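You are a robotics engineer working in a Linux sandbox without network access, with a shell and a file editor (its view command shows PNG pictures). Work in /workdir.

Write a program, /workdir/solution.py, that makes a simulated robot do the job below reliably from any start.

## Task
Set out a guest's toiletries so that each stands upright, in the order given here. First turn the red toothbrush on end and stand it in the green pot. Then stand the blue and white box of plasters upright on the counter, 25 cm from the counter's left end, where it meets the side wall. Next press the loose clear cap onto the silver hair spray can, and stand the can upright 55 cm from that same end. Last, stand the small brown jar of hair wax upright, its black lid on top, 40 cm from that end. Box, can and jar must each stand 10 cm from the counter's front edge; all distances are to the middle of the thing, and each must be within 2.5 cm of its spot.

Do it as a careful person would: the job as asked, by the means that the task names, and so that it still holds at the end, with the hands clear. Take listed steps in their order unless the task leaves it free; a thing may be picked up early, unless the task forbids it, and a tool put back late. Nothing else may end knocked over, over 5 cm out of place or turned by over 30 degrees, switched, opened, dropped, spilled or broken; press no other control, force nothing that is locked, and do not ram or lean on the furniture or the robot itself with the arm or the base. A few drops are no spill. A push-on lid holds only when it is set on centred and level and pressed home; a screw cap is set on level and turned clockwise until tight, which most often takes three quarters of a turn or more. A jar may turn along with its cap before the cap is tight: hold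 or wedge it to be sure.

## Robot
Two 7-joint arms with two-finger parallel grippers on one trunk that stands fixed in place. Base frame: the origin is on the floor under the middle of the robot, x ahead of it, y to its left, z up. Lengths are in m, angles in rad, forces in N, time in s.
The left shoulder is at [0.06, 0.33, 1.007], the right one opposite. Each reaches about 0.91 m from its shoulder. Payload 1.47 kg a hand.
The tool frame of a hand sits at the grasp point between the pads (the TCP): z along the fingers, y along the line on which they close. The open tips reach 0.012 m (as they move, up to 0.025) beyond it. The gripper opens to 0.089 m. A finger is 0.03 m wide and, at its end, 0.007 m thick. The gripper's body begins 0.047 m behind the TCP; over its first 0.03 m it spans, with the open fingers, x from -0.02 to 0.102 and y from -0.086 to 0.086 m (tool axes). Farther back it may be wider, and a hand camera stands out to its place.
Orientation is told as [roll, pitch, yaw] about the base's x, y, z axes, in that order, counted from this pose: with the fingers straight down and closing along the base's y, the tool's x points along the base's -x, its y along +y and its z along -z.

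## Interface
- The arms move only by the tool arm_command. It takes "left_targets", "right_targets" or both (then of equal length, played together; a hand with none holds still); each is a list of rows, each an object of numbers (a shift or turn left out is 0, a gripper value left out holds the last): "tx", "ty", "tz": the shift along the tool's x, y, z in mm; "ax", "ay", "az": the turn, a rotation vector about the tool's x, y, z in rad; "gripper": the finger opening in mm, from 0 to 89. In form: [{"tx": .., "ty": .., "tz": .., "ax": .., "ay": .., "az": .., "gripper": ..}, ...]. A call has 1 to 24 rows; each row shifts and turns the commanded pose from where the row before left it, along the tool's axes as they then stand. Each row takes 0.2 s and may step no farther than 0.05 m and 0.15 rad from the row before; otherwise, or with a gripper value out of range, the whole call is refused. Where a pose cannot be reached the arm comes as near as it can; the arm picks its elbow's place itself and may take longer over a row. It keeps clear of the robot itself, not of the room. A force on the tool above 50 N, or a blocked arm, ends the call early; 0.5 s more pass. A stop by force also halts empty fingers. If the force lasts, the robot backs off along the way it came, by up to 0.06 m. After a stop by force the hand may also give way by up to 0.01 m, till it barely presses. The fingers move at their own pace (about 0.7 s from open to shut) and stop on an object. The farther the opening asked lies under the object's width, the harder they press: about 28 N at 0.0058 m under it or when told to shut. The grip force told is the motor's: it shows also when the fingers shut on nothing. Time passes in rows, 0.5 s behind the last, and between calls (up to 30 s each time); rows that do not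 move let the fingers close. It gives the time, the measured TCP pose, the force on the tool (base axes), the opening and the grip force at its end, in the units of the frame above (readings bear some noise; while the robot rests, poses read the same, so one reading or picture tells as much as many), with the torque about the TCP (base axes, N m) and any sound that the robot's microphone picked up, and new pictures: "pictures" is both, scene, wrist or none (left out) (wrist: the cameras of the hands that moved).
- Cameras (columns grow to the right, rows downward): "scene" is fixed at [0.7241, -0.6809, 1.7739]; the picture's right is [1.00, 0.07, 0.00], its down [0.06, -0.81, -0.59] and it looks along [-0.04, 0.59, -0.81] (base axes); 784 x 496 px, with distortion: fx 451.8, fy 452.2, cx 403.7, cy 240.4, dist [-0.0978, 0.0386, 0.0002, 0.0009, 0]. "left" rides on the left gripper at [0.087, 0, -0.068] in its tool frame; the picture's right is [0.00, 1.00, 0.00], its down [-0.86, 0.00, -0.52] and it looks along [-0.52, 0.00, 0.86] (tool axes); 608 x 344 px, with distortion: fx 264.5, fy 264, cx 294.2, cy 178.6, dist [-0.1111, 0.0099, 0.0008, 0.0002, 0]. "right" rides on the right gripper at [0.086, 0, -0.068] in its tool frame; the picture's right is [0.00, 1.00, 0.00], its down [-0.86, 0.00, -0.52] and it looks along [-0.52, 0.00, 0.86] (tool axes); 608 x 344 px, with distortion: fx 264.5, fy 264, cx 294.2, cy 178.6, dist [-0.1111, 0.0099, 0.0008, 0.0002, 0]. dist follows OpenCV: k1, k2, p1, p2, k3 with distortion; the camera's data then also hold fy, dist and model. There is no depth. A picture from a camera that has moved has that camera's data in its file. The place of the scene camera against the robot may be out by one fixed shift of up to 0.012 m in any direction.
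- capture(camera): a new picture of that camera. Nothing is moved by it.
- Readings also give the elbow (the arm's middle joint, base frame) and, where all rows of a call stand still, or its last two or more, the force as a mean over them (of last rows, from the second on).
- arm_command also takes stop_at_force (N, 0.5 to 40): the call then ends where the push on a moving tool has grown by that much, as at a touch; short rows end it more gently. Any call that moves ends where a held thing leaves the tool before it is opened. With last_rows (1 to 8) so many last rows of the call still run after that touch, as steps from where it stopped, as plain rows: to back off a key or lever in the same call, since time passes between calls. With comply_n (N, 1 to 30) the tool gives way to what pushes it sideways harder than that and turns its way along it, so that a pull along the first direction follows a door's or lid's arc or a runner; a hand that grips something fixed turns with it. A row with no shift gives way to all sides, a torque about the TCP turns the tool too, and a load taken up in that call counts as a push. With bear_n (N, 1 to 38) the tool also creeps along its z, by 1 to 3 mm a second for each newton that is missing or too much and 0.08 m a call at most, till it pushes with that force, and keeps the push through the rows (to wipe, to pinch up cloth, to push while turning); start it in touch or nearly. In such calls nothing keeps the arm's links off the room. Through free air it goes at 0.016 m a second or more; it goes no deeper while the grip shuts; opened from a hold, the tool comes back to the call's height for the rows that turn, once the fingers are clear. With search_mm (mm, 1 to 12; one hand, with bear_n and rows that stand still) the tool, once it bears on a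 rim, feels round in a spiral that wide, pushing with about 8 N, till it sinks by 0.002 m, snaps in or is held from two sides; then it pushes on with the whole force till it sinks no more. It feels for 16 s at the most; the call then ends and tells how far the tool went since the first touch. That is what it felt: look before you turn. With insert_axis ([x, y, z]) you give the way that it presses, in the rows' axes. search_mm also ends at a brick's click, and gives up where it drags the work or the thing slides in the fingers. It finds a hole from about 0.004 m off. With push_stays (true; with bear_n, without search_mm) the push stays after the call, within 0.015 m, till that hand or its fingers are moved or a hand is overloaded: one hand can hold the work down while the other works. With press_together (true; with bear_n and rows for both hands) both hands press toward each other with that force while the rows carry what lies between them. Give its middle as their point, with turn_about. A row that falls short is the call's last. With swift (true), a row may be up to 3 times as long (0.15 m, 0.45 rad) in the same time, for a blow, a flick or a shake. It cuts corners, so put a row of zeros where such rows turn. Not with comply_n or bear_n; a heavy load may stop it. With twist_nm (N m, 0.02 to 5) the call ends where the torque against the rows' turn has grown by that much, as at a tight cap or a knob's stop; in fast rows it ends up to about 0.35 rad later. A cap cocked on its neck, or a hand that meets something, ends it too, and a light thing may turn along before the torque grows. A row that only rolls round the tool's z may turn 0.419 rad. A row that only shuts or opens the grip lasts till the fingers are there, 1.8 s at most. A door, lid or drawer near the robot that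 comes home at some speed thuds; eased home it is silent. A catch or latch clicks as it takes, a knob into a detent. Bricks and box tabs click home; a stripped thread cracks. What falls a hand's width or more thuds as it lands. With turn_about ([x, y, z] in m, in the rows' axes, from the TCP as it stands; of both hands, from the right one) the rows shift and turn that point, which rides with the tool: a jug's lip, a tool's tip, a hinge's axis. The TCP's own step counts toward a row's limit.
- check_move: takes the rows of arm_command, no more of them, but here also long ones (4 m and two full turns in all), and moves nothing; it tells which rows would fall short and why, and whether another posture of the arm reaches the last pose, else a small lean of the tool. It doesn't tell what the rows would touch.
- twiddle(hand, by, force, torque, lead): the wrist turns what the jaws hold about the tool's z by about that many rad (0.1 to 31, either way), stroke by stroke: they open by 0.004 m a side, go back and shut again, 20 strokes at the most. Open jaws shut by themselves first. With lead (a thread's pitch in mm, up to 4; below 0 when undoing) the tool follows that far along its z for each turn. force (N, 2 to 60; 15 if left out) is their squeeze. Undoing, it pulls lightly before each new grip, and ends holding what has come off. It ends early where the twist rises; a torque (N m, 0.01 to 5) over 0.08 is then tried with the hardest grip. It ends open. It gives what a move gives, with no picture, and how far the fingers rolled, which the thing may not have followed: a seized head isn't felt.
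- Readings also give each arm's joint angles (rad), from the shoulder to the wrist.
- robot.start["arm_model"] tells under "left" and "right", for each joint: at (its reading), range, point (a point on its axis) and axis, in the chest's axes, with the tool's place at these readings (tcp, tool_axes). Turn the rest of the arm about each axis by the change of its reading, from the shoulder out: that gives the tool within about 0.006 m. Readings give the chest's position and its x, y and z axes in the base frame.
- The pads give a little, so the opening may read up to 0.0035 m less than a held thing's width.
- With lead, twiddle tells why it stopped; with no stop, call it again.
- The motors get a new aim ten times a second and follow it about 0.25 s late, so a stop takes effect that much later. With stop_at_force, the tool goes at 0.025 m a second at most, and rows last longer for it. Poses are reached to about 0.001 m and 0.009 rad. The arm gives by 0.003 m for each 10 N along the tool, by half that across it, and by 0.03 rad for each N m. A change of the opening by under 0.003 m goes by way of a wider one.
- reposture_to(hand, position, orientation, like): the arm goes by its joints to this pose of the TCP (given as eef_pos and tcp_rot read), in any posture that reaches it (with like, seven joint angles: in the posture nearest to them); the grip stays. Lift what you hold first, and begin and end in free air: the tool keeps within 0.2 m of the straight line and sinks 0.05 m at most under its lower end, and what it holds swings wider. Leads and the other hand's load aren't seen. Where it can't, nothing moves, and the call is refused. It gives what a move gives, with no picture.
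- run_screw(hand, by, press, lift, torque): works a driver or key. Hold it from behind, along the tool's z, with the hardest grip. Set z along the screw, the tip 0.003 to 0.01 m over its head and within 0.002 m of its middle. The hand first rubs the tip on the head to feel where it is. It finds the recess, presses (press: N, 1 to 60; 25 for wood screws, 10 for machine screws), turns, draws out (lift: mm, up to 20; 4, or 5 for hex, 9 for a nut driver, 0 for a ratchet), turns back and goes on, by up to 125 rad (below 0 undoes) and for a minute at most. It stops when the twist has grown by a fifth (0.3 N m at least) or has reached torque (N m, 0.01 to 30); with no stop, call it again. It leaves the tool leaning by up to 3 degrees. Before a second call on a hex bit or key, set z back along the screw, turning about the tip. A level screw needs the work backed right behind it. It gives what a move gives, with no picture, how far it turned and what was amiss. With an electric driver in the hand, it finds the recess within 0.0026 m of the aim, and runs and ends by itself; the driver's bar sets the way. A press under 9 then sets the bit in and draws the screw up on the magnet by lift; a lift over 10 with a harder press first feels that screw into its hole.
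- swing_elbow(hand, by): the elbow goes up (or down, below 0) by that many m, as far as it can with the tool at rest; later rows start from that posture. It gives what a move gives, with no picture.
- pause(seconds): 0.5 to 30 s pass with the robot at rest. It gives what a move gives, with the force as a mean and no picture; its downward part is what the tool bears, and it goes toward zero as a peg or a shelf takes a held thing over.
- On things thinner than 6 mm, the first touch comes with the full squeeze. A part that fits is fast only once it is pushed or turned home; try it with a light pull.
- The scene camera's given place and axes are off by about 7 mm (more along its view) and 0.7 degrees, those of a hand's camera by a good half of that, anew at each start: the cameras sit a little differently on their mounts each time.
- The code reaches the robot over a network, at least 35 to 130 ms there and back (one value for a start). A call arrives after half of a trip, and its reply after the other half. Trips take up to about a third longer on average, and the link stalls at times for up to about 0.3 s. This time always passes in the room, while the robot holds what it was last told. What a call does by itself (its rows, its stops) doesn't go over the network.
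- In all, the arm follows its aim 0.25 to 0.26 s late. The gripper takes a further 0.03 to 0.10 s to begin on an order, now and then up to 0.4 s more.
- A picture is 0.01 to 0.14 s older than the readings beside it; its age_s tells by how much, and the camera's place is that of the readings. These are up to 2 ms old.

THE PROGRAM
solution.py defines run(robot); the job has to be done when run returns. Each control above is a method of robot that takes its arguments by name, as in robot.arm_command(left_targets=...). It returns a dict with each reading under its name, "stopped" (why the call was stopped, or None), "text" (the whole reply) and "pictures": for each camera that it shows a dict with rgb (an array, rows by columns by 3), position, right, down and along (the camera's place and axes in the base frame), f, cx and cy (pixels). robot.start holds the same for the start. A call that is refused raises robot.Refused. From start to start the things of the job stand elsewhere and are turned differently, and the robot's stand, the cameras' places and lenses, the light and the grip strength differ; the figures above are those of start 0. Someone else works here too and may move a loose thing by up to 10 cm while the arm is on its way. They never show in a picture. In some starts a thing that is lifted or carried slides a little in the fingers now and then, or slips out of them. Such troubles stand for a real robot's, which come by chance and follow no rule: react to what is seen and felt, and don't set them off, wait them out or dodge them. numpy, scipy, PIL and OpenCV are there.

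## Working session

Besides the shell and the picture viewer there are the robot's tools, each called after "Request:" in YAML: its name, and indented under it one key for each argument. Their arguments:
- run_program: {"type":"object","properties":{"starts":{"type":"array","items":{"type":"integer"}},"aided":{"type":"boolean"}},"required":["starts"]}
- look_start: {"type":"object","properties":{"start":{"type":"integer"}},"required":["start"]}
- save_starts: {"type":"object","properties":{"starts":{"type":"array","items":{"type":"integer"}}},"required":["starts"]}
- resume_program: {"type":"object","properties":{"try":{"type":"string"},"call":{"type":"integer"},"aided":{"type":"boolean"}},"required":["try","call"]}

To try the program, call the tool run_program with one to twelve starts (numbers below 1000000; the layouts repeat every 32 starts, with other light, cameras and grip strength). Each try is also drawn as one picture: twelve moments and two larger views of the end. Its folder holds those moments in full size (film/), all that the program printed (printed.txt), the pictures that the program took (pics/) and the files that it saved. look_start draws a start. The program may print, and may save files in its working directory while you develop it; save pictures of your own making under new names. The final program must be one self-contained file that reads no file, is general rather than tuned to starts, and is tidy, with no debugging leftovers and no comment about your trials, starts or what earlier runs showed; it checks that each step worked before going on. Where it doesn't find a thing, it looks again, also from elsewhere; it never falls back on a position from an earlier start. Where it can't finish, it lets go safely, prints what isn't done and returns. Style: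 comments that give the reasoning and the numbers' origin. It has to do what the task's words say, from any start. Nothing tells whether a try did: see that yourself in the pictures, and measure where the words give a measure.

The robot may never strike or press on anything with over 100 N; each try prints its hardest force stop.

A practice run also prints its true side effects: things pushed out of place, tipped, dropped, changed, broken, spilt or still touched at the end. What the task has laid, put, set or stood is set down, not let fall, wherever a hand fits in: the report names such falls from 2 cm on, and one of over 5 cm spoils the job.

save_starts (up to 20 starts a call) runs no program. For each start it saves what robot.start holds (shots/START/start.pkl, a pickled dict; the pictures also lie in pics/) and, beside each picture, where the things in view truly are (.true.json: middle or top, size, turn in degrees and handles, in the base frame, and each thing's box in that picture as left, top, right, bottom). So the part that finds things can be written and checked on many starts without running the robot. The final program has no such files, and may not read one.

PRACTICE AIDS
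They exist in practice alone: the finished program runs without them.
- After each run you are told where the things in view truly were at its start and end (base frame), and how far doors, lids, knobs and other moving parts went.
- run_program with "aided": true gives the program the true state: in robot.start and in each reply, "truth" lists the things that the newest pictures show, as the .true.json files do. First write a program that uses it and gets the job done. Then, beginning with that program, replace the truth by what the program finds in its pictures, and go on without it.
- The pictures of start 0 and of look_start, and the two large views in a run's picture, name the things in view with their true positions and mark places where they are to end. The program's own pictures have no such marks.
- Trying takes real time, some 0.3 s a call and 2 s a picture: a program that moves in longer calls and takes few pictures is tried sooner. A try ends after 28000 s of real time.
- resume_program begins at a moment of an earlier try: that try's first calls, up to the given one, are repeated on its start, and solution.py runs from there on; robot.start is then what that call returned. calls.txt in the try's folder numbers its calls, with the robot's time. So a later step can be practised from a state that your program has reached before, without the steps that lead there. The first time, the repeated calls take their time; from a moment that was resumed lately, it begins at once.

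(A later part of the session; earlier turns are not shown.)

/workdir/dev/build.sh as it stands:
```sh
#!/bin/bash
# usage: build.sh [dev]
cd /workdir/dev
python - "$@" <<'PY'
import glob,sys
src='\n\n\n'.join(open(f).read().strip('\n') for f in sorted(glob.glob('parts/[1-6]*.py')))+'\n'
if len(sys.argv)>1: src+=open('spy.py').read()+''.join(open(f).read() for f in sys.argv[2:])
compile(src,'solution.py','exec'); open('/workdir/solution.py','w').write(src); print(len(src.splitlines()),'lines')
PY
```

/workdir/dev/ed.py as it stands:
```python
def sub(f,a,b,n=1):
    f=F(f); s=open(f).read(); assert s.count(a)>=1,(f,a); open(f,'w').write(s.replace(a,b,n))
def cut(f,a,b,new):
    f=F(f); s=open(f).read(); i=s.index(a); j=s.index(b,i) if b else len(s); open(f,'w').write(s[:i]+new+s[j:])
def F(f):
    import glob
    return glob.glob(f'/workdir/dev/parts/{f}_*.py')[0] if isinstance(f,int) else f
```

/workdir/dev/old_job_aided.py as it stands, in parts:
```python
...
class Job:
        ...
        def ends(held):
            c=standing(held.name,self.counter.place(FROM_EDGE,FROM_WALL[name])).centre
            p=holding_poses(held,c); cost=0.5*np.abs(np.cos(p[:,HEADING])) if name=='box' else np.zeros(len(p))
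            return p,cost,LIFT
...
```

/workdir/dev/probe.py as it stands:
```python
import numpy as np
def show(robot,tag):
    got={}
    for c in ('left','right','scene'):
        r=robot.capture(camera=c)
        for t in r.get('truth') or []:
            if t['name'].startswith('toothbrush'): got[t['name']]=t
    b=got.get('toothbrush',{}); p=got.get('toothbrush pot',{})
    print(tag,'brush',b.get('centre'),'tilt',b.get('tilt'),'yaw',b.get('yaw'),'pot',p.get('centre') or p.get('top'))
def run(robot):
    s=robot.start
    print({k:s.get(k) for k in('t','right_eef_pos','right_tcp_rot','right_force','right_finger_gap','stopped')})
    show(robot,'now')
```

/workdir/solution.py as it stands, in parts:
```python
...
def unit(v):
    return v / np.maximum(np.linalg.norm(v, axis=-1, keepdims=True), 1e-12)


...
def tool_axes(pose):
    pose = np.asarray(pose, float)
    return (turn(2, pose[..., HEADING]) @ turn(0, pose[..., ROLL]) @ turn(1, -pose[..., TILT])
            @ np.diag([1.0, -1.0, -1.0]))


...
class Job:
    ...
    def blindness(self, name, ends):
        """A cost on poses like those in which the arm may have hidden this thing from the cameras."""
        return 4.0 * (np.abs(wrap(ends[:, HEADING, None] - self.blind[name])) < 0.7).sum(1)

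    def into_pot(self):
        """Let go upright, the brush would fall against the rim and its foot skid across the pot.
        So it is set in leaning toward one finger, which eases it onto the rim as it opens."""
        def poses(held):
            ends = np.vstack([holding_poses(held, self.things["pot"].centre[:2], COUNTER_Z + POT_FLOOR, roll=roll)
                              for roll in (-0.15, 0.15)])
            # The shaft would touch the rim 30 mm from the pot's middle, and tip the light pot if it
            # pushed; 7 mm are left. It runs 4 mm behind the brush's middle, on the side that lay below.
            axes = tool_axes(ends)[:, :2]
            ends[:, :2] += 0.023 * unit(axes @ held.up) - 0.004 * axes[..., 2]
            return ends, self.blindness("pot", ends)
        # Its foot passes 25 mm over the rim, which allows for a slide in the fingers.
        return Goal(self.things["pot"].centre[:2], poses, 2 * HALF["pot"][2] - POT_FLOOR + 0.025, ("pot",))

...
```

```bash
cd /workdir/dev; python - <<'EOF'
from ed import *
cut(60,'            # The shaft would touch the rim 30 mm','            return ends, self.blindness("pot", ends)','''            # At 29 mm from the pot's middle the shaft would push the rim and tip the light pot, so it
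            # keeps 5 mm off. It runs 4 mm behind the brush's middle, on the side that lay on the counter.
            axes = tool_axes(ends)[:, :2]
            ends[:, :2] += 0.024 * unit(axes @ held.up) - 0.004 * axes[..., 2]
''')
sub(60,'So it is set in leaning toward one finger, which eases it onto the rim as it opens.','So it is set in leaning by 0.15 rad toward one finger, which eases it onto the rim as it opens.')
EOF
./build.sh; awk 'length>120' ../solution.py | wc -l; grep -n "def into_pot" -A16 ../solution.py; cp ../solution.py final_v5.py
```

```text
1934 lines
0
1539:    def into_pot(self):
1540-        """Let go upright, the brush would fall against the rim and its foot skid across the pot.
1541-        So it is set in leaning by 0.15 rad toward one finger, which eases it onto the rim as it opens."""
1542-        def poses(held):
1543-            ends = np.vstack([holding_poses(held, self.things["pot"].centre[:2], COUNTER_Z + POT_FLOOR, roll=roll)
1544-                              for roll in (-0.15, 0.15)])
1545-            # At 29 mm from the pot's middle the shaft would push the rim and tip the light pot, so it
1546-            # keeps 5 mm off. It runs 4 mm behind the brush's middle, on the side that lay on the counter.
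1547-            axes = tool_axes(ends)[:, :2]
1548-            ends[:, :2] += 0.024 * unit(axes @ held.up) - 0.004 * axes[..., 2]
1549-            return ends, self.blindness("pot", ends)
1550-        # Its foot passes 25 mm over the rim, which allows for a slide in the fingers.
1551-        return Goal(self.things["pot"].centre[:2], poses, 2 * HALF["pot"][2] - POT_FLOOR + 0.025, ("pot",))
1552-
1553-    def onto_can(self):
1554-        def poses(held):
1555-            ends = holding_poses(held, self.things["can"].centre[:2], COUNTER_Z + CAP_SEAT)
```

Request:
run_program:
  starts: [3056,3057,3058,3059,3060,3061,3062,3063,3064,3065,3066,3067]

```text
start 3056: the program ran to its end; ended at 248 s after 127 calls; force stops 0; side effects: none; picture: runs/063_start3056/film.png
truly, at the start (base frame, m): toothbrush middle [0.443, -0.217, 0.824], turned -6.0 degrees; toothbrush pot top [0.52, -0.324, 0.822], turned 155.0 degrees; box of plasters middle [0.492, 0.426, 0.868], turned -40.0 degrees; short counter top [0.715, 0.22, 0.816], turned -90.0 degrees; hair spray can middle [0.41, -0.013, 0.91], turned -156.0 degrees; hair wax tin middle [0.53, 0.13, 0.85], turned -90.0 degrees; spray button middle [0.41, -0.013, 1.013], slid to -0.0 (shut 0.0, open 0.003); wax tin lid middle [0.53, 0.13, 0.88], turned -90.0 degrees; hair spray cap middle [0.53, 0.23, 0.846], turned -90.0 degrees; toothbrush pot middle [0.52, -0.324, 0.866], turned 155.0 degrees
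truly, at the end (base frame, m): toothbrush middle [0.537, -0.301, 0.915], turned 33.0 degrees; toothbrush pot top [0.52, -0.324, 0.822], turned 155.0 degrees; box of plasters middle [0.429, 0.281, 0.868], turned -90.0 degrees; short counter top [0.715, 0.22, 0.816], turned -90.0 degrees; hair spray can middle [0.429, -0.021, 0.91], turned -155.0 degrees; hair wax tin middle [0.429, 0.129, 0.85], turned -90.0 degrees; spray button middle [0.429, -0.021, 1.013], slid to -0.0 (shut 0.0, open 0.003); hair spray cap middle [0.429, -0.021, 0.997], turned -179.0 degrees; wax tin lid middle [0.429, 0.129, 0.88], turned -90.0 degrees; toothbrush pot middle [0.52, -0.324, 0.866], turned 155.0 degrees; nail brush middle [0.68, 0.13, 0.833], turned -5.0 degrees; sponge middle [0.68, 0.02, 0.832]
truly, parts that move: spray button slides from 0 (shut) to 3 (open) mm: -0 at the start, -0 to -0 on the way, -0 at the end; left cupboard door turns from 0 (shut) to 95 (open) degrees: 0 at the start, 0 to 0 on the way, 0 at the end; soap pump slides from 0 (shut) to 15 (open) mm: -0 at the start, -0 to -0 on the way, -0 at the end; spray bottle trigger turns from 0 (shut) to 20 (open) degrees: -0 at the start, -0 to -0 on the way, -0 at the end; top towel drawer slides from 0 (shut) to 400 (open) mm: 0 at the start, 0 to 0 on the way, 0 at the end; second towel drawer slides from 0 (shut) to 400 (open) mm: 0 at the start, 0 to 0 on the way, 0 at the end
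Done: the toothbrush stands in the pot, and box, capped can and jar stand on their spots.

start 3057: the program ran to its end; ended at 280 s after 129 calls; force stops 0; side effects: none; picture: runs/063_start3057/film.png
truly, at the start (base frame, m): toothbrush middle [0.47, -0.318, 0.824], turned -175.0 degrees; toothbrush pot top [0.553, -0.206, 0.822], turned 160.0 degrees; box of plasters middle [0.498, 0.451, 0.868], turned -40.0 degrees; short counter top [0.765, 0.22, 0.816], turned -90.0 degrees; hair spray can middle [0.632, 0.013, 0.91], turned 93.0 degrees; hair wax tin middle [0.58, 0.13, 0.85], turned -90.0 degrees; spray button middle [0.632, 0.013, 1.013], slid to -0.0 (shut 0.0, open 0.003); toothbrush pot middle [0.553, -0.206, 0.866], turned 160.0 degrees
truly, at the end (base frame, m): toothbrush middle [0.524, -0.213, 0.915], turned 172.0 degrees; toothbrush pot top [0.553, -0.206, 0.822], turned 160.0 degrees; box of plasters middle [0.477, 0.281, 0.868], turned -90.0 degrees; short counter top [0.765, 0.22, 0.816], turned -90.0 degrees; hair spray can middle [0.478, -0.019, 0.91], turned 153.0 degrees; hair wax tin middle [0.478, 0.13, 0.85], turned -90.0 degrees; spray button middle [0.478, -0.019, 1.013], slid to -0.0 (shut 0.0, open 0.003); hair spray cap middle [0.478, -0.019, 0.997], turned 165.0 degrees; wax tin lid middle [0.478, 0.13, 0.88], turned -90.0 degrees; nail brush middle [0.73, 0.13, 0.833], turned -5.0 degrees; sponge middle [0.73, 0.02, 0.832]
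truly, parts that move: spray button slides from 0 (shut) to 3 (open) mm: -0 at the start, -0 to -0 on the way, -0 at the end; left cupboard door turns from 0 (shut) to 95 (open) degrees: 0 at the start, 0 to 0 on the way, 0 at the end; top towel drawer slides from 0 (shut) to 400 (open) mm: 0 at the start, 0 to 0 on the way, 0 at the end; second towel drawer slides from 0 (shut) to 400 (open) mm: 0 at the start, 0 to 0 on the way, 0 at the end; soap pump slides from 0 (shut) to 15 (open) mm: -0 at the start, -0 to -0 on the way, -0 at the end; spray bottle trigger turns from 0 (shut) to 20 (open) degrees: -0 at the start, -0 to -0 on the way, -0 at the end
Done: the toothbrush stands in the pot, and box, capped can and jar stand on their spots.

start 3058: the program ran to its end; ended at 269 s after 138 calls; force stops 0; side effects: none; picture: runs/063_start3058/film.png
truly, at the start (base frame, m): toothbrush middle [0.573, -0.249, 0.824], turned -148.0 degrees; box of plasters middle [0.551, 0.391, 0.868], turned -40.0 degrees; short counter top [0.815, 0.27, 0.816], turned -90.0 degrees; hair spray can middle [0.452, 0.028, 0.91], turned -80.0 degrees; hair wax tin middle [0.63, 0.18, 0.85], turned -90.0 degrees; spray button middle [0.452, 0.028, 1.013], slid to -0.0 (shut 0.0, open 0.003); toothbrush pot middle [0.609, -0.096, 0.866], turned -145.0 degrees; wax tin lid middle [0.63, 0.18, 0.88], turned -90.0 degrees; hair spray cap middle [0.63, 0.28, 0.846], turned -90.0 degrees
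truly, at the end (base frame, m): toothbrush middle [0.58, -0.093, 0.915], turned 163.0 degrees; toothbrush pot top [0.609, -0.096, 0.822], turned -145.0 degrees; box of plasters middle [0.529, 0.334, 0.868], turned -90.0 degrees; short counter top [0.815, 0.27, 0.816], turned -90.0 degrees; hair spray can middle [0.532, 0.032, 0.91], turned -80.0 degrees; hair wax tin middle [0.53, 0.18, 0.85], turned -60.0 degrees; spray button middle [0.532, 0.032, 1.013], slid to -0.0 (shut 0.0, open 0.003); hair spray cap middle [0.532, 0.032, 0.997], turned -105.0 degrees; wax tin lid middle [0.53, 0.18, 0.88], turned -60.0 degrees; nail brush middle [0.78, 0.18, 0.833], turned -5.0 degrees; toothbrush pot middle [0.609, -0.096, 0.866], turned -145.0 degrees; sponge middle [0.78, 0.07, 0.832]
truly, parts that move: spray button slides from 0 (shut) to 3 (open) mm: -0 at the start, -0 to -0 on the way, -0 at the end; left cupboard door turns from 0 (shut) to 95 (open) degrees: 0 at the start, 0 to 0 on the way, 0 at the end; top towel drawer slides from 0 (shut) to 400 (open) mm: 0 at the start, 0 to 0 on the way, 0 at the end; second towel drawer slides from 0 (shut) to 400 (open) mm: 0 at the start, 0 to 0 on the way, 0 at the end
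Starting anew, as the brush has moved.
Starting anew, as the brush has moved.
Done: the toothbrush stands in the pot, and box, capped can and jar stand on their spots.

start 3059: the program ran to its end; ended at 245 s after 127 calls; force stops 0; side effects: none; picture: runs/063_start3059/film.png
truly, at the start (base frame, m): toothbrush middle [0.533, -0.362, 0.824], turned 119.0 degrees; toothbrush pot top [0.595, -0.191, 0.822], turned -157.0 degrees; box of plasters middle [0.54, 0.501, 0.868], turned -40.0 degrees; short counter top [0.765, 0.27, 0.816], turned -90.0 degrees; hair spray can middle [0.527, 0.082, 0.91], turned 70.0 degrees; hair wax tin middle [0.58, 0.18, 0.85], turned -90.0 degrees; spray button middle [0.527, 0.082, 1.013], slid to -0.0 (shut 0.0, open 0.003); toothbrush pot middle [0.595, -0.191, 0.866], turned -157.0 degrees; wax tin lid middle [0.58, 0.18, 0.88], turned -90.0 degrees
truly, at the end (base frame, m): toothbrush middle [0.611, -0.215, 0.915], turned -43.0 degrees; toothbrush pot top [0.595, -0.191, 0.822], turned -157.0 degrees; box of plasters middle [0.48, 0.331, 0.868], turned -90.0 degrees; short counter top [0.765, 0.27, 0.816], turned -90.0 degrees; hair spray can middle [0.478, 0.031, 0.91], turned 70.0 degrees; hair wax tin middle [0.482, 0.182, 0.85], turned -89.0 degrees; spray button middle [0.478, 0.031, 1.013], slid to -0.0 (shut 0.0, open 0.003); hair spray cap middle [0.478, 0.031, 0.997], turned -180.0 degrees; wax tin lid middle [0.482, 0.182, 0.88], turned -89.0 degrees; nail brush middle [0.73, 0.18, 0.833], turned -5.0 degrees; sponge middle [0.73, 0.07, 0.832]
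truly, parts that move: spray button slides from 0 (shut) to 3 (open) mm: -0 at the start, -0 to -0 on the way, -0 at the end; left cupboard door turns from 0 (shut) to 95 (open) degrees: 0 at the start, 0 to 0 on the way, 0 at the end; drain stopper slides from 0 (shut) to 11 (open) mm: -0 at the start, -0 to -0 on the way, -0 at the end; soap pump slides from 0 (shut) to 15 (open) mm: -0 at the start, -0 to -0 on the way, -0 at the end; top towel drawer slides from 0 (shut) to 400 (open) mm: 0 at the start, 0 to 0 on the way, 0 at the end; second towel drawer slides from 0 (shut) to 400 (open) mm: 0 at the start, 0 to 0 on the way, 0 at the end
Done: the toothbrush stands in the pot, and box, capped can and jar stand on their spots.

start 3060: the program ran to its end; ended at 250 s after 129 calls; force stops 0; side effects: none; picture: runs/063_start3060/film.png
truly, at the start (base frame, m): toothbrush middle [0.474, -0.263, 0.824], turned 114.0 degrees; toothbrush pot top [0.601, -0.283, 0.822], turned 57.0 degrees; box of plasters middle [0.416, 0.337, 0.868], turned -40.0 degrees; short counter top [0.765, 0.22, 0.816], turned -90.0 degrees; hair spray can middle [0.432, -0.004, 0.91], turned -139.0 degrees; hair wax tin middle [0.58, 0.13, 0.85], turned -90.0 degrees; spray button middle [0.432, -0.004, 1.013], slid to -0.0 (shut 0.0, open 0.003); wax tin lid middle [0.58, 0.13, 0.88], turned -90.0 degrees; hair spray cap middle [0.58, 0.23, 0.846], turned -90.0 degrees; toothbrush pot middle [0.601, -0.283, 0.866], turned 57.0 degrees
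truly, at the end (base frame, m): toothbrush middle [0.604, -0.312, 0.915], turned -70.0 degrees; toothbrush pot top [0.601, -0.283, 0.822], turned 57.0 degrees; box of plasters middle [0.481, 0.283, 0.868], turned -90.0 degrees; short counter top [0.765, 0.22, 0.816], turned -90.0 degrees; hair spray can middle [0.48, -0.018, 0.91], turned -139.0 degrees; hair wax tin middle [0.482, 0.13, 0.85], turned -90.0 degrees; spray button middle [0.48, -0.018, 1.013], slid to -0.0 (shut 0.0, open 0.003); hair spray cap middle [0.48, -0.018, 0.997], turned 15.0 degrees; wax tin lid middle [0.482, 0.13, 0.88], turned -90.0 degrees; nail brush middle [0.73, 0.13, 0.833], turned -5.0 degrees; sponge middle [0.73, 0.02, 0.832]
truly, parts that move: spray button slides from 0 (shut) to 3 (open) mm: -0 at the start, -0 to -0 on the way, -0 at the end; left cupboard door turns from 0 (shut) to 95 (open) degrees: 0 at the start, 0 to 0 on the way, 0 at the end; soap pump slides from 0 (shut) to 15 (open) mm: -0 at the start, -0 to -0 on the way, -0 at the end; drain stopper slides from 0 (shut) to 11 (open) mm: -0 at the start, -0 to -0 on the way, -0 at the end; top towel drawer slides from 0 (shut) to 400 (open) mm: 0 at the start, 0 to 0 on the way, 0 at the end; second towel drawer slides from 0 (shut) to 400 (open) mm: 0 at the start, 0 to 0 on the way, 0 at the end
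Done: the toothbrush stands in the pot, and box, capped can and jar stand on their spots.

start 3061: the program ran to its end; ended at 282 s after 138 calls; force stops 0; side effects: none; picture: runs/063_start3061/film.png
truly, at the start (base frame, m): toothbrush middle [0.442, -0.184, 0.824], turned -65.0 degrees; toothbrush pot top [0.568, -0.051, 0.822], turned 175.0 degrees; box of plasters middle [0.504, 0.253, 0.868], turned -40.0 degrees; short counter top [0.765, 0.27, 0.816], turned -90.0 degrees; hair spray can middle [0.51, 0.033, 0.91], turned -167.0 degrees; hair wax tin middle [0.58, 0.18, 0.85], turned -90.0 degrees; spray button middle [0.51, 0.033, 1.013], slid to -0.0 (shut 0.0, open 0.003); toothbrush pot middle [0.568, -0.051, 0.866], turned 175.0 degrees; wax tin lid middle [0.58, 0.18, 0.88], turned -90.0 degrees; hair spray cap middle [0.58, 0.28, 0.846], turned -90.0 degrees
truly, at the end (base frame, m): toothbrush middle [0.547, -0.07, 0.915], turned -150.0 degrees; toothbrush pot top [0.568, -0.051, 0.822], turned 175.0 degrees; box of plasters middle [0.479, 0.337, 0.868], turned -90.0 degrees; short counter top [0.765, 0.27, 0.816], turned -90.0 degrees; hair spray can middle [0.478, 0.031, 0.91], turned -137.0 degrees; hair wax tin middle [0.478, 0.182, 0.85], turned -105.0 degrees; spray button middle [0.478, 0.031, 1.013], slid to -0.0 (shut 0.0, open 0.003); hair spray cap middle [0.478, 0.031, 0.997], turned -149.0 degrees; wax tin lid middle [0.478, 0.182, 0.88], turned -105.0 degrees; toothbrush pot middle [0.568, -0.051, 0.866], turned 175.0 degrees; nail brush middle [0.73, 0.18, 0.833], turned -5.0 degrees; sponge middle [0.73, 0.07, 0.832]
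truly, parts that move: spray button slides from 0 (shut) to 3 (open) mm: -0 at the start, -0 to -0 on the way, -0 at the end; left cupboard door turns from 0 (shut) to 95 (open) degrees: 0 at the start, 0 to 0 on the way, 0 at the end; soap pump slides from 0 (shut) to 15 (open) mm: -0 at the start, -0 to -0 on the way, -0 at the end; top towel drawer slides from 0 (shut) to 400 (open) mm: 0 at the start, 0 to 0 on the way, 0 at the end; second towel drawer slides from 0 (shut) to 400 (open) mm: 0 at the start, 0 to 0 on the way, 0 at the end
Starting anew, as the brush has moved.
Done: the toothbrush stands in the pot, and box, capped can and jar stand on their spots.

start 3062: the program ran to its end; ended at 249 s after 127 calls; force stops 0; side effects: none; picture: runs/063_start3062/film.png
truly, at the start (base frame, m): toothbrush middle [0.467, -0.377, 0.824], turned 78.0 degrees; toothbrush pot top [0.564, -0.278, 0.822], turned 101.0 degrees; box of plasters middle [0.527, 0.397, 0.868], turned -40.0 degrees; short counter top [0.715, 0.22, 0.816], turned -90.0 degrees; hair spray can middle [0.433, -0.054, 0.91], turned 82.0 degrees; hair wax tin middle [0.53, 0.13, 0.85], turned -90.0 degrees; spray button middle [0.433, -0.054, 1.013], slid to -0.0 (shut 0.0, open 0.003); wax tin lid middle [0.53, 0.13, 0.88], turned -90.0 degrees; hair spray cap middle [0.53, 0.23, 0.846], turned -90.0 degrees; toothbrush pot middle [0.564, -0.278, 0.866], turned 101.0 degrees
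truly, at the end (base frame, m): toothbrush middle [0.538, -0.29, 0.914], turned -160.0 degrees; toothbrush pot top [0.564, -0.278, 0.822], turned 101.0 degrees; box of plasters middle [0.43, 0.287, 0.868], turned -90.0 degrees; short counter top [0.715, 0.22, 0.816], turned -90.0 degrees; hair spray can middle [0.429, -0.019, 0.91], turned 83.0 degrees; hair wax tin middle [0.429, 0.134, 0.85], turned -90.0 degrees; spray button middle [0.429, -0.019, 1.013], slid to -0.0 (shut 0.0, open 0.003); hair spray cap middle [0.429, -0.019, 0.997], turned -180.0 degrees; wax tin lid middle [0.429, 0.134, 0.88], turned -90.0 degrees; nail brush middle [0.68, 0.13, 0.833], turned -5.0 degrees; sponge middle [0.68, 0.02, 0.832]; toothbrush pot middle [0.564, -0.278, 0.866], turned 101.0 degrees
truly, parts that move: spray button slides from 0 (shut) to 3 (open) mm: -0 at the start, -0 to -0 on the way, -0 at the end; left cupboard door turns from 0 (shut) to 95 (open) degrees: 0 at the start, 0 to 0 on the way, 0 at the end; drain stopper slides from 0 (shut) to 11 (open) mm: -0 at the start, -0 to -0 on the way, -0 at the end; soap pump slides from 0 (shut) to 15 (open) mm: -0 at the start, -0 to -0 on the way, -0 at the end; spray bottle trigger turns from 0 (shut) to 20 (open) degrees: -0 at the start, -0 to -0 on the way, -0 at the end; top towel drawer slides from 0 (shut) to 400 (open) mm: 0 at the start, 0 to 0 on the way, 0 at the end; second towel drawer slides from 0 (shut) to 400 (open) mm: 0 at the start, 0 to 0 on the way, 0 at the end
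Done: the toothbrush stands in the pot, and box, capped can and jar stand on their spots.

start 3063: the program ran to its end; ended at 257 s after 124 calls; force stops 0; side effects: none; picture: runs/063_start3063/film.png
truly, at the start (base frame, m): toothbrush middle [0.331, -0.076, 0.824], turned 107.0 degrees; toothbrush pot top [0.498, -0.16, 0.822], turned -79.0 degrees; box of plasters middle [0.579, 0.479, 0.868], turned -40.0 degrees; short counter top [0.665, 0.22, 0.816], turned -90.0 degrees; hair spray can middle [0.396, 0.142, 0.91], turned -107.0 degrees; hair wax tin middle [0.48, 0.13, 0.85], turned -90.0 degrees; spray button middle [0.396, 0.142, 1.013], slid to -0.0 (shut 0.0, open 0.003); wax tin lid middle [0.48, 0.13, 0.88], turned -90.0 degrees; toothbrush pot middle [0.498, -0.16, 0.866], turned -79.0 degrees; hair spray cap middle [0.48, 0.23, 0.846], turned -90.0 degrees
truly, at the end (base frame, m): toothbrush middle [0.469, -0.161, 0.915], turned 165.0 degrees; box of plasters middle [0.381, 0.28, 0.868], turned 89.0 degrees; short counter top [0.665, 0.22, 0.816], turned -90.0 degrees; hair spray can middle [0.382, -0.02, 0.91], turned 118.0 degrees; hair wax tin middle [0.381, 0.131, 0.85], turned -75.0 degrees; spray button middle [0.382, -0.02, 1.013], slid to -0.0 (shut 0.0, open 0.003); hair spray cap middle [0.382, -0.02, 0.997], turned 135.0 degrees; wax tin lid middle [0.381, 0.131, 0.88], turned -75.0 degrees; nail brush middle [0.63, 0.13, 0.833], turned -5.0 degrees; sponge middle [0.63, 0.02, 0.832]; toothbrush pot middle [0.498, -0.16, 0.866], turned -79.0 degrees
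truly, parts that move: spray button slides from 0 (shut) to 3 (open) mm: -0 at the start, -0 to -0 on the way, -0 at the end; top towel drawer slides from 0 (shut) to 400 (open) mm: 0 at the start, 0 to 0 on the way, 0 at the end; soap pump slides from 0 (shut) to 15 (open) mm: -0 at the start, -0 to -0 on the way, -0 at the end; shower gel bottle flip lid turns from 0 (shut) to 150 (open) degrees: -0 at the start, -0 to -0 on the way, -0 at the end; conditioner bottle flip lid turns from 0 (shut) to 150 (open) degrees: -0 at the start, -0 to -0 on the way, -0 at the end
Done: the toothbrush stands in the pot, and box, capped can and jar stand on their spots.

start 3064: the program ran to its end; ended at 240 s after 126 calls; force stops 0; side effects: none; picture: runs/063_start3064/film.png
truly, at the start (base frame, m): toothbrush middle [0.422, -0.329, 0.824], turned -86.0 degrees; toothbrush pot top [0.585, -0.424, 0.822], turned 99.0 degrees; box of plasters middle [0.692, 0.487, 0.868], turned -40.0 degrees; short counter top [0.765, 0.22, 0.816], turned -90.0 degrees; hair spray can middle [0.508, -0.02, 0.91], turned -130.0 degrees; hair wax tin middle [0.58, 0.13, 0.85], turned -90.0 degrees; spray button middle [0.508, -0.02, 1.013], slid to -0.0 (shut 0.0, open 0.003); wax tin lid middle [0.58, 0.13, 0.88], turned -90.0 degrees; hair spray cap middle [0.58, 0.23, 0.846], turned -90.0 degrees
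truly, at the end (base frame, m): toothbrush middle [0.56, -0.436, 0.915], turned -150.0 degrees; toothbrush pot top [0.585, -0.424, 0.822], turned 99.0 degrees; box of plasters middle [0.478, 0.278, 0.868], turned -90.0 degrees; short counter top [0.765, 0.22, 0.816], turned -90.0 degrees; hair spray can middle [0.478, -0.02, 0.91], turned -130.0 degrees; hair wax tin middle [0.479, 0.13, 0.85], turned -90.0 degrees; spray button middle [0.478, -0.02, 1.013], slid to -0.0 (shut 0.0, open 0.003); hair spray cap middle [0.478, -0.02, 0.997], turned -179.0 degrees; wax tin lid middle [0.479, 0.13, 0.88], turned -90.0 degrees; nail brush middle [0.73, 0.13, 0.833], turned -5.0 degrees; toothbrush pot middle [0.585, -0.424, 0.866], turned 99.0 degrees; sponge middle [0.73, 0.02, 0.832]
truly, parts that move: spray button slides from 0 (shut) to 3 (open) mm: -0 at the start, -0 to -0 on the way, -0 at the end; left cupboard door turns from 0 (shut) to 95 (open) degrees: 0 at the start, 0 to 0 on the way, 0 at the end; soap pump slides from 0 (shut) to 15 (open) mm: -0 at the start, -0 to -0 on the way, -0 at the end; shower gel bottle flip lid turns from 0 (shut) to 150 (open) degrees: -0 at the start, -0 to -0 on the way, -0 at the end; conditioner bottle flip lid turns from 0 (shut) to 150 (open) degrees: -0 at the start, -0 to -0 on the way, -0 at the end; top towel drawer slides from 0 (shut) to 400 (open) mm: 0 at the start, 0 to 0 on the way, 0 at the end; second towel drawer slides from 0 (shut) to 400 (open) mm: 0 at the start, 0 to 0 on the way, 0 at the end
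Done: the toothbrush stands in the pot, and box, capped can and jar stand on their spots.

start 3065: the program ran to its end; ended at 276 s after 129 calls; force stops 0; side effects: none; picture: runs/063_start3065/film.png
truly, at the start (base frame, m): toothbrush middle [0.405, -0.147, 0.824], turned 91.0 degrees; toothbrush pot top [0.409, -0.368, 0.822], turned 78.0 degrees; box of plasters middle [0.414, 0.21, 0.868], turned -40.0 degrees; short counter top [0.715, 0.22, 0.816], turned -90.0 degrees; hair spray can middle [0.575, -0.067, 0.91], turned -10.0 degrees; hair wax tin middle [0.53, 0.13, 0.85], turned -90.0 degrees; spray button middle [0.575, -0.067, 1.013], slid to -0.0 (shut 0.0, open 0.003); wax tin lid middle [0.53, 0.13, 0.88], turned -90.0 degrees; toothbrush pot middle [0.409, -0.368, 0.866], turned 78.0 degrees; hair spray cap middle [0.53, 0.23, 0.846], turned -90.0 degrees
truly, at the end (base frame, m): toothbrush middle [0.401, -0.343, 0.901], turned 90.0 degrees; toothbrush pot top [0.409, -0.368, 0.822], turned 78.0 degrees; box of plasters middle [0.428, 0.28, 0.868], turned -90.0 degrees; short counter top [0.715, 0.22, 0.816], turned -90.0 degrees; hair spray can middle [0.429, -0.02, 0.91], turned -9.0 degrees; hair wax tin middle [0.428, 0.133, 0.85], turned -90.0 degrees; spray button middle [0.429, -0.02, 1.013], slid to -0.0 (shut 0.0, open 0.003); hair spray cap middle [0.429, -0.02, 0.997], turned -89.0 degrees; wax tin lid middle [0.428, 0.133, 0.88], turned -90.0 degrees; toothbrush pot middle [0.409, -0.368, 0.866], turned 78.0 degrees; nail brush middle [0.68, 0.13, 0.833], turned -5.0 degrees; sponge middle [0.68, 0.02, 0.832]
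truly, parts that move: spray button slides from 0 (shut) to 3 (open) mm: -0 at the start, -0 to -0 on the way, -0 at the end; left cupboard door turns from 0 (shut) to 95 (open) degrees: 0 at the start, 0 to 0 on the way, 0 at the end; top towel drawer slides from 0 (shut) to 400 (open) mm: 0 at the start, 0 to 0 on the way, 0 at the end; second towel drawer slides from 0 (shut) to 400 (open) mm: 0 at the start, 0 to 0 on the way, 0 at the end; soap pump slides from 0 (shut) to 15 (open) mm: -0 at the start, -0 to -0 on the way, -0 at the end
Done: the toothbrush stands in the pot, and box, capped can and jar stand on their spots.

start 3066: the program ran to its end; ended at 259 s after 124 calls; force stops 0; side effects: none; picture: runs/063_start3066/film.png
truly, at the start (base frame, m): toothbrush middle [0.535, -0.418, 0.824], turned 94.0 degrees; toothbrush pot top [0.391, -0.282, 0.822], turned 89.0 degrees; box of plasters middle [0.357, 0.392, 0.868], turned -40.0 degrees; short counter top [0.715, 0.17, 0.816], turned -90.0 degrees; hair spray can middle [0.572, -0.106, 0.91], turned 5.0 degrees; hair wax tin middle [0.53, 0.08, 0.85], turned -90.0 degrees; spray button middle [0.572, -0.106, 1.013], slid to -0.0 (shut 0.0, open 0.003); wax tin lid middle [0.53, 0.08, 0.88], turned -90.0 degrees; hair spray cap middle [0.53, 0.18, 0.846], turned -90.0 degrees; toothbrush pot middle [0.391, -0.282, 0.866], turned 89.0 degrees
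truly, at the end (base frame, m): toothbrush middle [0.375, -0.306, 0.915], turned -134.0 degrees; toothbrush pot top [0.391, -0.282, 0.822], turned 89.0 degrees; box of plasters middle [0.43, 0.232, 0.868], turned -120.0 degrees; short counter top [0.715, 0.17, 0.816], turned -90.0 degrees; hair spray can middle [0.431, -0.067, 0.91], turned 80.0 degrees; hair wax tin middle [0.429, 0.082, 0.85], turned -89.0 degrees; spray button middle [0.431, -0.067, 1.013], slid to -0.0 (shut 0.0, open 0.003); hair spray cap middle [0.431, -0.067, 0.997], turned -165.0 degrees; wax tin lid middle [0.429, 0.082, 0.88], turned -89.0 degrees; toothbrush pot middle [0.391, -0.282, 0.866], turned 89.0 degrees; nail brush middle [0.68, 0.08, 0.833], turned -5.0 degrees; sponge middle [0.68, -0.03, 0.832]
truly, parts that move: spray button slides from 0 (shut) to 3 (open) mm: -0 at the start, -0 to -0 on the way, -0 at the end; soap pump slides from 0 (shut) to 15 (open) mm: -0 at the start, -0 to -0 on the way, -0 at the end; drain stopper slides from 0 (shut) to 11 (open) mm: -0 at the start, -0 to -0 on the way, -0 at the end; left cupboard door turns from 0 (shut) to 95 (open) degrees: 0 at the start, 0 to 0 on the way, 0 at the end; top towel drawer slides from 0 (shut) to 400 (open) mm: 0 at the start, 0 to 0 on the way, 0 at the end; second towel drawer slides from 0 (shut) to 400 (open) mm: 0 at the start, 0 to 0 on the way, 0 at the end
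Done: the toothbrush stands in the pot, and box, capped can and jar stand on their spots.

start 3067: the program ran to its end; ended at 271 s after 128 calls; force stops 0; side effects: none; picture: runs/063_start3067/film.png
truly, at the start (base frame, m): toothbrush middle [0.465, -0.421, 0.824], turned 63.0 degrees; toothbrush pot top [0.453, -0.233, 0.822], turned -125.0 degrees; box of plasters middle [0.551, 0.385, 0.868], turned -40.0 degrees; short counter top [0.765, 0.17, 0.816], turned -90.0 degrees; hair spray can middle [0.404, -0.105, 0.91], turned -34.0 degrees; hair wax tin middle [0.58, 0.08, 0.85], turned -90.0 degrees; spray button middle [0.404, -0.105, 1.013], slid to -0.0 (shut 0.0, open 0.003); wax tin lid middle [0.58, 0.08, 0.88], turned -90.0 degrees; hair spray cap middle [0.58, 0.18, 0.846], turned -90.0 degrees; toothbrush pot middle [0.453, -0.233, 0.866], turned -125.0 degrees
truly, at the end (base frame, m): toothbrush middle [0.481, -0.239, 0.915], turned 3.0 degrees; toothbrush pot top [0.453, -0.233, 0.822], turned -125.0 degrees; box of plasters middle [0.482, 0.233, 0.868], turned -90.0 degrees; short counter top [0.765, 0.17, 0.816], turned -90.0 degrees; hair spray can middle [0.482, -0.069, 0.91], turned -34.0 degrees; hair wax tin middle [0.482, 0.081, 0.85], turned -90.0 degrees; spray button middle [0.482, -0.069, 1.013], slid to -0.0 (shut 0.0, open 0.003); hair spray cap middle [0.482, -0.069, 0.997], turned 1.0 degrees; wax tin lid middle [0.482, 0.081, 0.88], turned -90.0 degrees; toothbrush pot middle [0.453, -0.233, 0.866], turned -125.0 degrees; nail brush middle [0.73, 0.08, 0.833], turned -5.0 degrees; sponge middle [0.73, -0.03, 0.832]
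truly, parts that move: spray button slides from 0 (shut) to 3 (open) mm: -0 at the start, -0 to -0 on the way, -0 at the end; left cupboard door turns from 0 (shut) to 95 (open) degrees: 0 at the start, 0 to 0 on the way, 0 at the end; top towel drawer slides from 0 (shut) to 400 (open) mm: 0 at the start, 0 to 0 on the way, 0 at the end; second towel drawer slides from 0 (shut) to 400 (open) mm: 0 at the start, 0 to 0 on the way, 0 at the end
Done: the toothbrush stands in the pot, and box, capped can and jar stand on their spots.
```

```bash
cd /workdir; sed -n 18,46p runs/063_start3065/calls.txt | tr '\n' ';'; ls runs/063_start3065/pics | head -44 | grep png | tr '\n' ' '; cp dev/probe.py solution.py
```

```text
18 49.5 s arm_command;19 52.5 s arm_command;20 52.6 s capture;21 54.0 s arm_command;22 55.5 s arm_command;23 56.3 s arm_command;24 57.4 s arm_command;25 60.2 s arm_command;26 65.8 s arm_command;27 70.6 s arm_command;28 71.4 s arm_command;29 71.5 s capture;30 71.9 s capture;31 79.3 s arm_command;32 84.5 s arm_command;33 85.9 s reposture_to;34 86.0 s capture;35 87.5 s arm_command;36 92.9 s arm_command;37 95.2 s arm_command;38 95.2 s capture;39 97.0 s arm_command;40 99.0 s arm_command;41 104.6 s arm_command;42 109.8 s arm_command;43 111.7 s reposture_to;44 117.3 s arm_command;45 117.4 s capture;46 123.8 s arm_command;000_left.png 000_right.png 000_scene.png 004_right.png 008_left.png 012_left.png 018_right.png 019_left.png 021_right.png 022_left.png 026_right.png 038_right.png 039_left.png 045_left.png 050_left.png 060_right.png 066_left.png 067_right.png 069_left.png 070_right.png 074_left.png 081_left.png 
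```

Request:
resume_program:
  try: "063_start3065"
  call: 37
  aided: true

```text
start 3065: the program ran to its end; ended at 95 s after 3 calls; force stops 0; side effects: toothbrush is still touched; picture: runs/064_start3065/film.png
truly, at the start (base frame, m): toothbrush middle [0.405, -0.147, 0.824], turned 91.0 degrees; toothbrush pot top [0.409, -0.368, 0.822], turned 78.0 degrees; box of plasters middle [0.414, 0.21, 0.868], turned -40.0 degrees; short counter top [0.715, 0.22, 0.816], turned -90.0 degrees; hair spray can middle [0.575, -0.067, 0.91], turned -10.0 degrees; hair wax tin middle [0.53, 0.13, 0.85], turned -90.0 degrees; spray button middle [0.575, -0.067, 1.013], slid to -0.0 (shut 0.0, open 0.003); wax tin lid middle [0.53, 0.13, 0.88], turned -90.0 degrees; toothbrush pot middle [0.409, -0.368, 0.866], turned 78.0 degrees; hair spray cap middle [0.53, 0.23, 0.846], turned -90.0 degrees
truly, at the end (base frame, m): toothbrush middle [0.385, -0.359, 0.915], turned 139.0 degrees; box of plasters middle [0.414, 0.21, 0.868], turned -40.0 degrees; short counter top [0.715, 0.22, 0.816], turned -90.0 degrees; hair spray can middle [0.575, -0.067, 0.91], turned -10.0 degrees; hair wax tin middle [0.53, 0.13, 0.85], turned -90.0 degrees; toothbrush pot middle [0.409, -0.368, 0.866], turned 78.0 degrees; spray button middle [0.575, -0.067, 1.013], slid to -0.0 (shut 0.0, open 0.003)
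truly, parts that move: spray button slides from 0 (shut) to 3 (open) mm: -0 at the start, -0 to -0 on the way, -0 at the end; left cupboard door turns from 0 (shut) to 95 (open) degrees: 0 at the start, 0 to 0 on the way, 0 at the end; top towel drawer slides from 0 (shut) to 400 (open) mm: 0 at the start, 0 to 0 on the way, 0 at the end
{'t': 94.7, 'right_eef_pos': [0.3844, -0.3409, 0.9516], 'right_tcp_rot': [-1.553, 1.419, -0.244], 'right_force': [0.3, 0.3, -0.2], 'right_finger_gap': 0.0096, 'stopped': "stopped in row 8 (right hand): the force on the tool changed by as much as was asked; the commanded pose now lies on the row's line, as far along as the tool got"}
now brush [0.385, -0.359, 0.915] tilt 95 yaw 139.0 pot [0.409, -0.368, 0.866]
```

Request:
resume_program:
  try: "063_start3065"
  call: 39
  aided: true

```text
start 3065: the program ran to its end; ended at 97 s after 3 calls; force stops 0; side effects: toothbrush is still touched; picture: runs/065_start3065/film.png
truly, at the start (base frame, m): toothbrush middle [0.405, -0.147, 0.824], turned 91.0 degrees; toothbrush pot top [0.409, -0.368, 0.822], turned 78.0 degrees; box of plasters middle [0.414, 0.21, 0.868], turned -40.0 degrees; short counter top [0.715, 0.22, 0.816], turned -90.0 degrees; hair spray can middle [0.575, -0.067, 0.91], turned -10.0 degrees; hair wax tin middle [0.53, 0.13, 0.85], turned -90.0 degrees; spray button middle [0.575, -0.067, 1.013], slid to -0.0 (shut 0.0, open 0.003); wax tin lid middle [0.53, 0.13, 0.88], turned -90.0 degrees; toothbrush pot middle [0.409, -0.368, 0.866], turned 78.0 degrees; hair spray cap middle [0.53, 0.23, 0.846], turned -90.0 degrees
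truly, at the end (base frame, m): toothbrush middle [0.402, -0.338, 0.91], turned 83.0 degrees; box of plasters middle [0.414, 0.21, 0.868], turned -40.0 degrees; short counter top [0.715, 0.22, 0.816], turned -90.0 degrees; hair spray can middle [0.575, -0.067, 0.91], turned -10.0 degrees; hair wax tin middle [0.53, 0.13, 0.85], turned -90.0 degrees; toothbrush pot middle [0.409, -0.368, 0.866], turned 78.0 degrees; spray button middle [0.575, -0.067, 1.013], slid to -0.0 (shut 0.0, open 0.003)
truly, parts that move: spray button slides from 0 (shut) to 3 (open) mm: -0 at the start, -0 to -0 on the way, -0 at the end
{'t': 96.4, 'right_eef_pos': [0.3846, -0.341, 0.9516], 'right_tcp_rot': [-1.552, 1.419, -0.245], 'right_force': [-0.7, 0.5, 0.1], 'right_finger_gap': 0.0345, 'stopped': None}
now brush [0.402, -0.338, 0.91] tilt 110 yaw 83.0 pot [0.409, -0.368, 0.866]
```

```bash
cd /workdir/dev; for v in final_v1 final_v2 final_v3; do echo "== $v"; grep -n "def into_pot" -A15 $v.py | cut -c1-140 | sed -n 2,14p; done; for d in ../runs/04[6-9]_* ; do echo -n "$(basename $d | cut -c1-3):$(md5sum $d/solution.py | cut -c1-4) "; done | tr ' ' '\n' | sort | uniq -c; md5sum final_v*.py | cut -c1-4,33-; cat t_askew.py | head -40; ls ../runs/*/log.pkl | wc -l
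```

```text
== final_v1
1531-        """Let go upright, the brush would fall against the rim and its foot skid across the pot.
1532-        So it is set in leaning by 0.17 rad, which brings it within 3 mm of the rim."""
1533-        def poses(held):
1534-            ends = []
1535-            for lean in (-0.17, 0.17):
1536-                leaning = holding_poses(held, self.things["pot"].centre[:2], COUNTER_Z + POT_FLOOR, lean)
1537-                # Its foot stands 7 mm off the pot's middle, and its own middle 16 mm farther out.
1538-                leaning[:, :2] += 0.023 * unit((tool_axes(leaning) @ held.up)[:, :2])
1539-                ends.append(leaning)
1540-            ends = np.vstack(ends)
1541-            return ends, np.abs(ends[:, TILT])
1542-        # Its foot passes 25 mm over the rim, which allows for a slide in the fingers.
1543-        return Goal(self.things["pot"].centre[:2], poses, 2 * HALF["pot"][2] - POT_FLOOR + 0.025, ("pot",))
== final_v2
1533-        """Let go upright, the brush would fall against the rim and its foot skid across the pot.
1534-        So it is set in leaning by 0.17 rad, which brings it within 3 mm of the rim."""
1535-        def poses(held):
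1536-            ends = []
1537-            for lean in (-0.17, 0.17):
1538-                leaning = holding_poses(held, self.things["pot"].centre[:2], COUNTER_Z + POT_FLOOR, lean)
1539-                # Its foot stands 7 mm off the pot's middle, and its own middle 16 mm farther out.
1540-                leaning[:, :2] += 0.023 * unit((tool_axes(leaning) @ held.up)[:, :2])
1541-                ends.append(leaning)
1542-            ends = np.vstack(ends)
1543-            return ends, np.abs(ends[:, TILT])
1544-        # Its foot passes 25 mm over the rim, which allows for a slide in the fingers.
1545-        return Goal(self.things["pot"].centre[:2], poses, 2 * HALF["pot"][2] - POT_FLOOR + 0.025, ("pot",))
== final_v3
1533-        """Let go upright, the brush would fall against the rim and its foot skid across the pot.
1534-        So it is set in leaning by 0.12 rad and off centre, which brings it within 2 mm of the rim."""
1535-        def poses(held):
1536-            ends = []
1537-            for lean in (-0.12, 0.12):
1538-                leaning = holding_poses(held, self.things["pot"].centre[:2], COUNTER_Z + POT_FLOOR, lean)
1539-                # Its foot stands 13 mm off the pot's middle, and its own middle 11 mm farther out.
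1540-                leaning[:, :2] += 0.024 * unit((tool_axes(leaning) @ held.up)[:, :2])
1541-                ends.append(leaning)
1542-            ends = np.vstack(ends)
1543-            return ends, np.abs(ends[:, TILT])
1544-        # Its foot passes 25 mm over the rim, which allows for a slide in the fingers.
1545-        return Goal(self.things["pot"].centre[:2], poses, 2 * HALF["pot"][2] - POT_FLOOR + 0.025, ("pot",))
     12 046:d8ab
      2 047:5c46
      4 048:7c6d
     12 049:eaf7
bd0e  final_v1.py
0f7f  final_v2.py
eaf7  final_v3.py
6588  final_v4.py
1e36  final_v5.py
from lv import *
import time
def fit_on_can(views,can):
    def placed(trials):
        up=S.unit(np.c_[trials[:,2:],np.ones(len(trials))])
        across=S.unit(np.cross(up,[1.0,0,0]))
        centres=np.c_[can.centre[:2]+trials[:,:2],np.full(len(trials),S.COUNTER_Z+S.CAP_SEAT+0.038)]
        return centres,np.stack([across,np.cross(up,across),up],-1)
    trials=S.lattice(*[np.arange(-3,4)*0.006]*2,*[np.arange(-3,4)*0.16]*2)
    return S.search(views,"cap",placed,trials,[.006,.006,.16,.16],1.0)
def go(run,idx):
    vs=[V(run,i) for i in idx]; t=time.time(); can=vs[-1].things.get('can') or log(run) and V(run,5).things['can']
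    th,s=fit_on_can(vs,can); print(run,idx,round(s,2),np.round((th.centre-can.centre)*1000),np.round(th.up,2),round(time.time()-t,1))
for idx in ([29,30],[30,31],[31,32],[32,33],[2,3],[3,4]): go('021_start0',idx)
for r in range(100,112):
    for idx in ([2,3],[3,4]): go(f'028_start{r}',idx)
173
```

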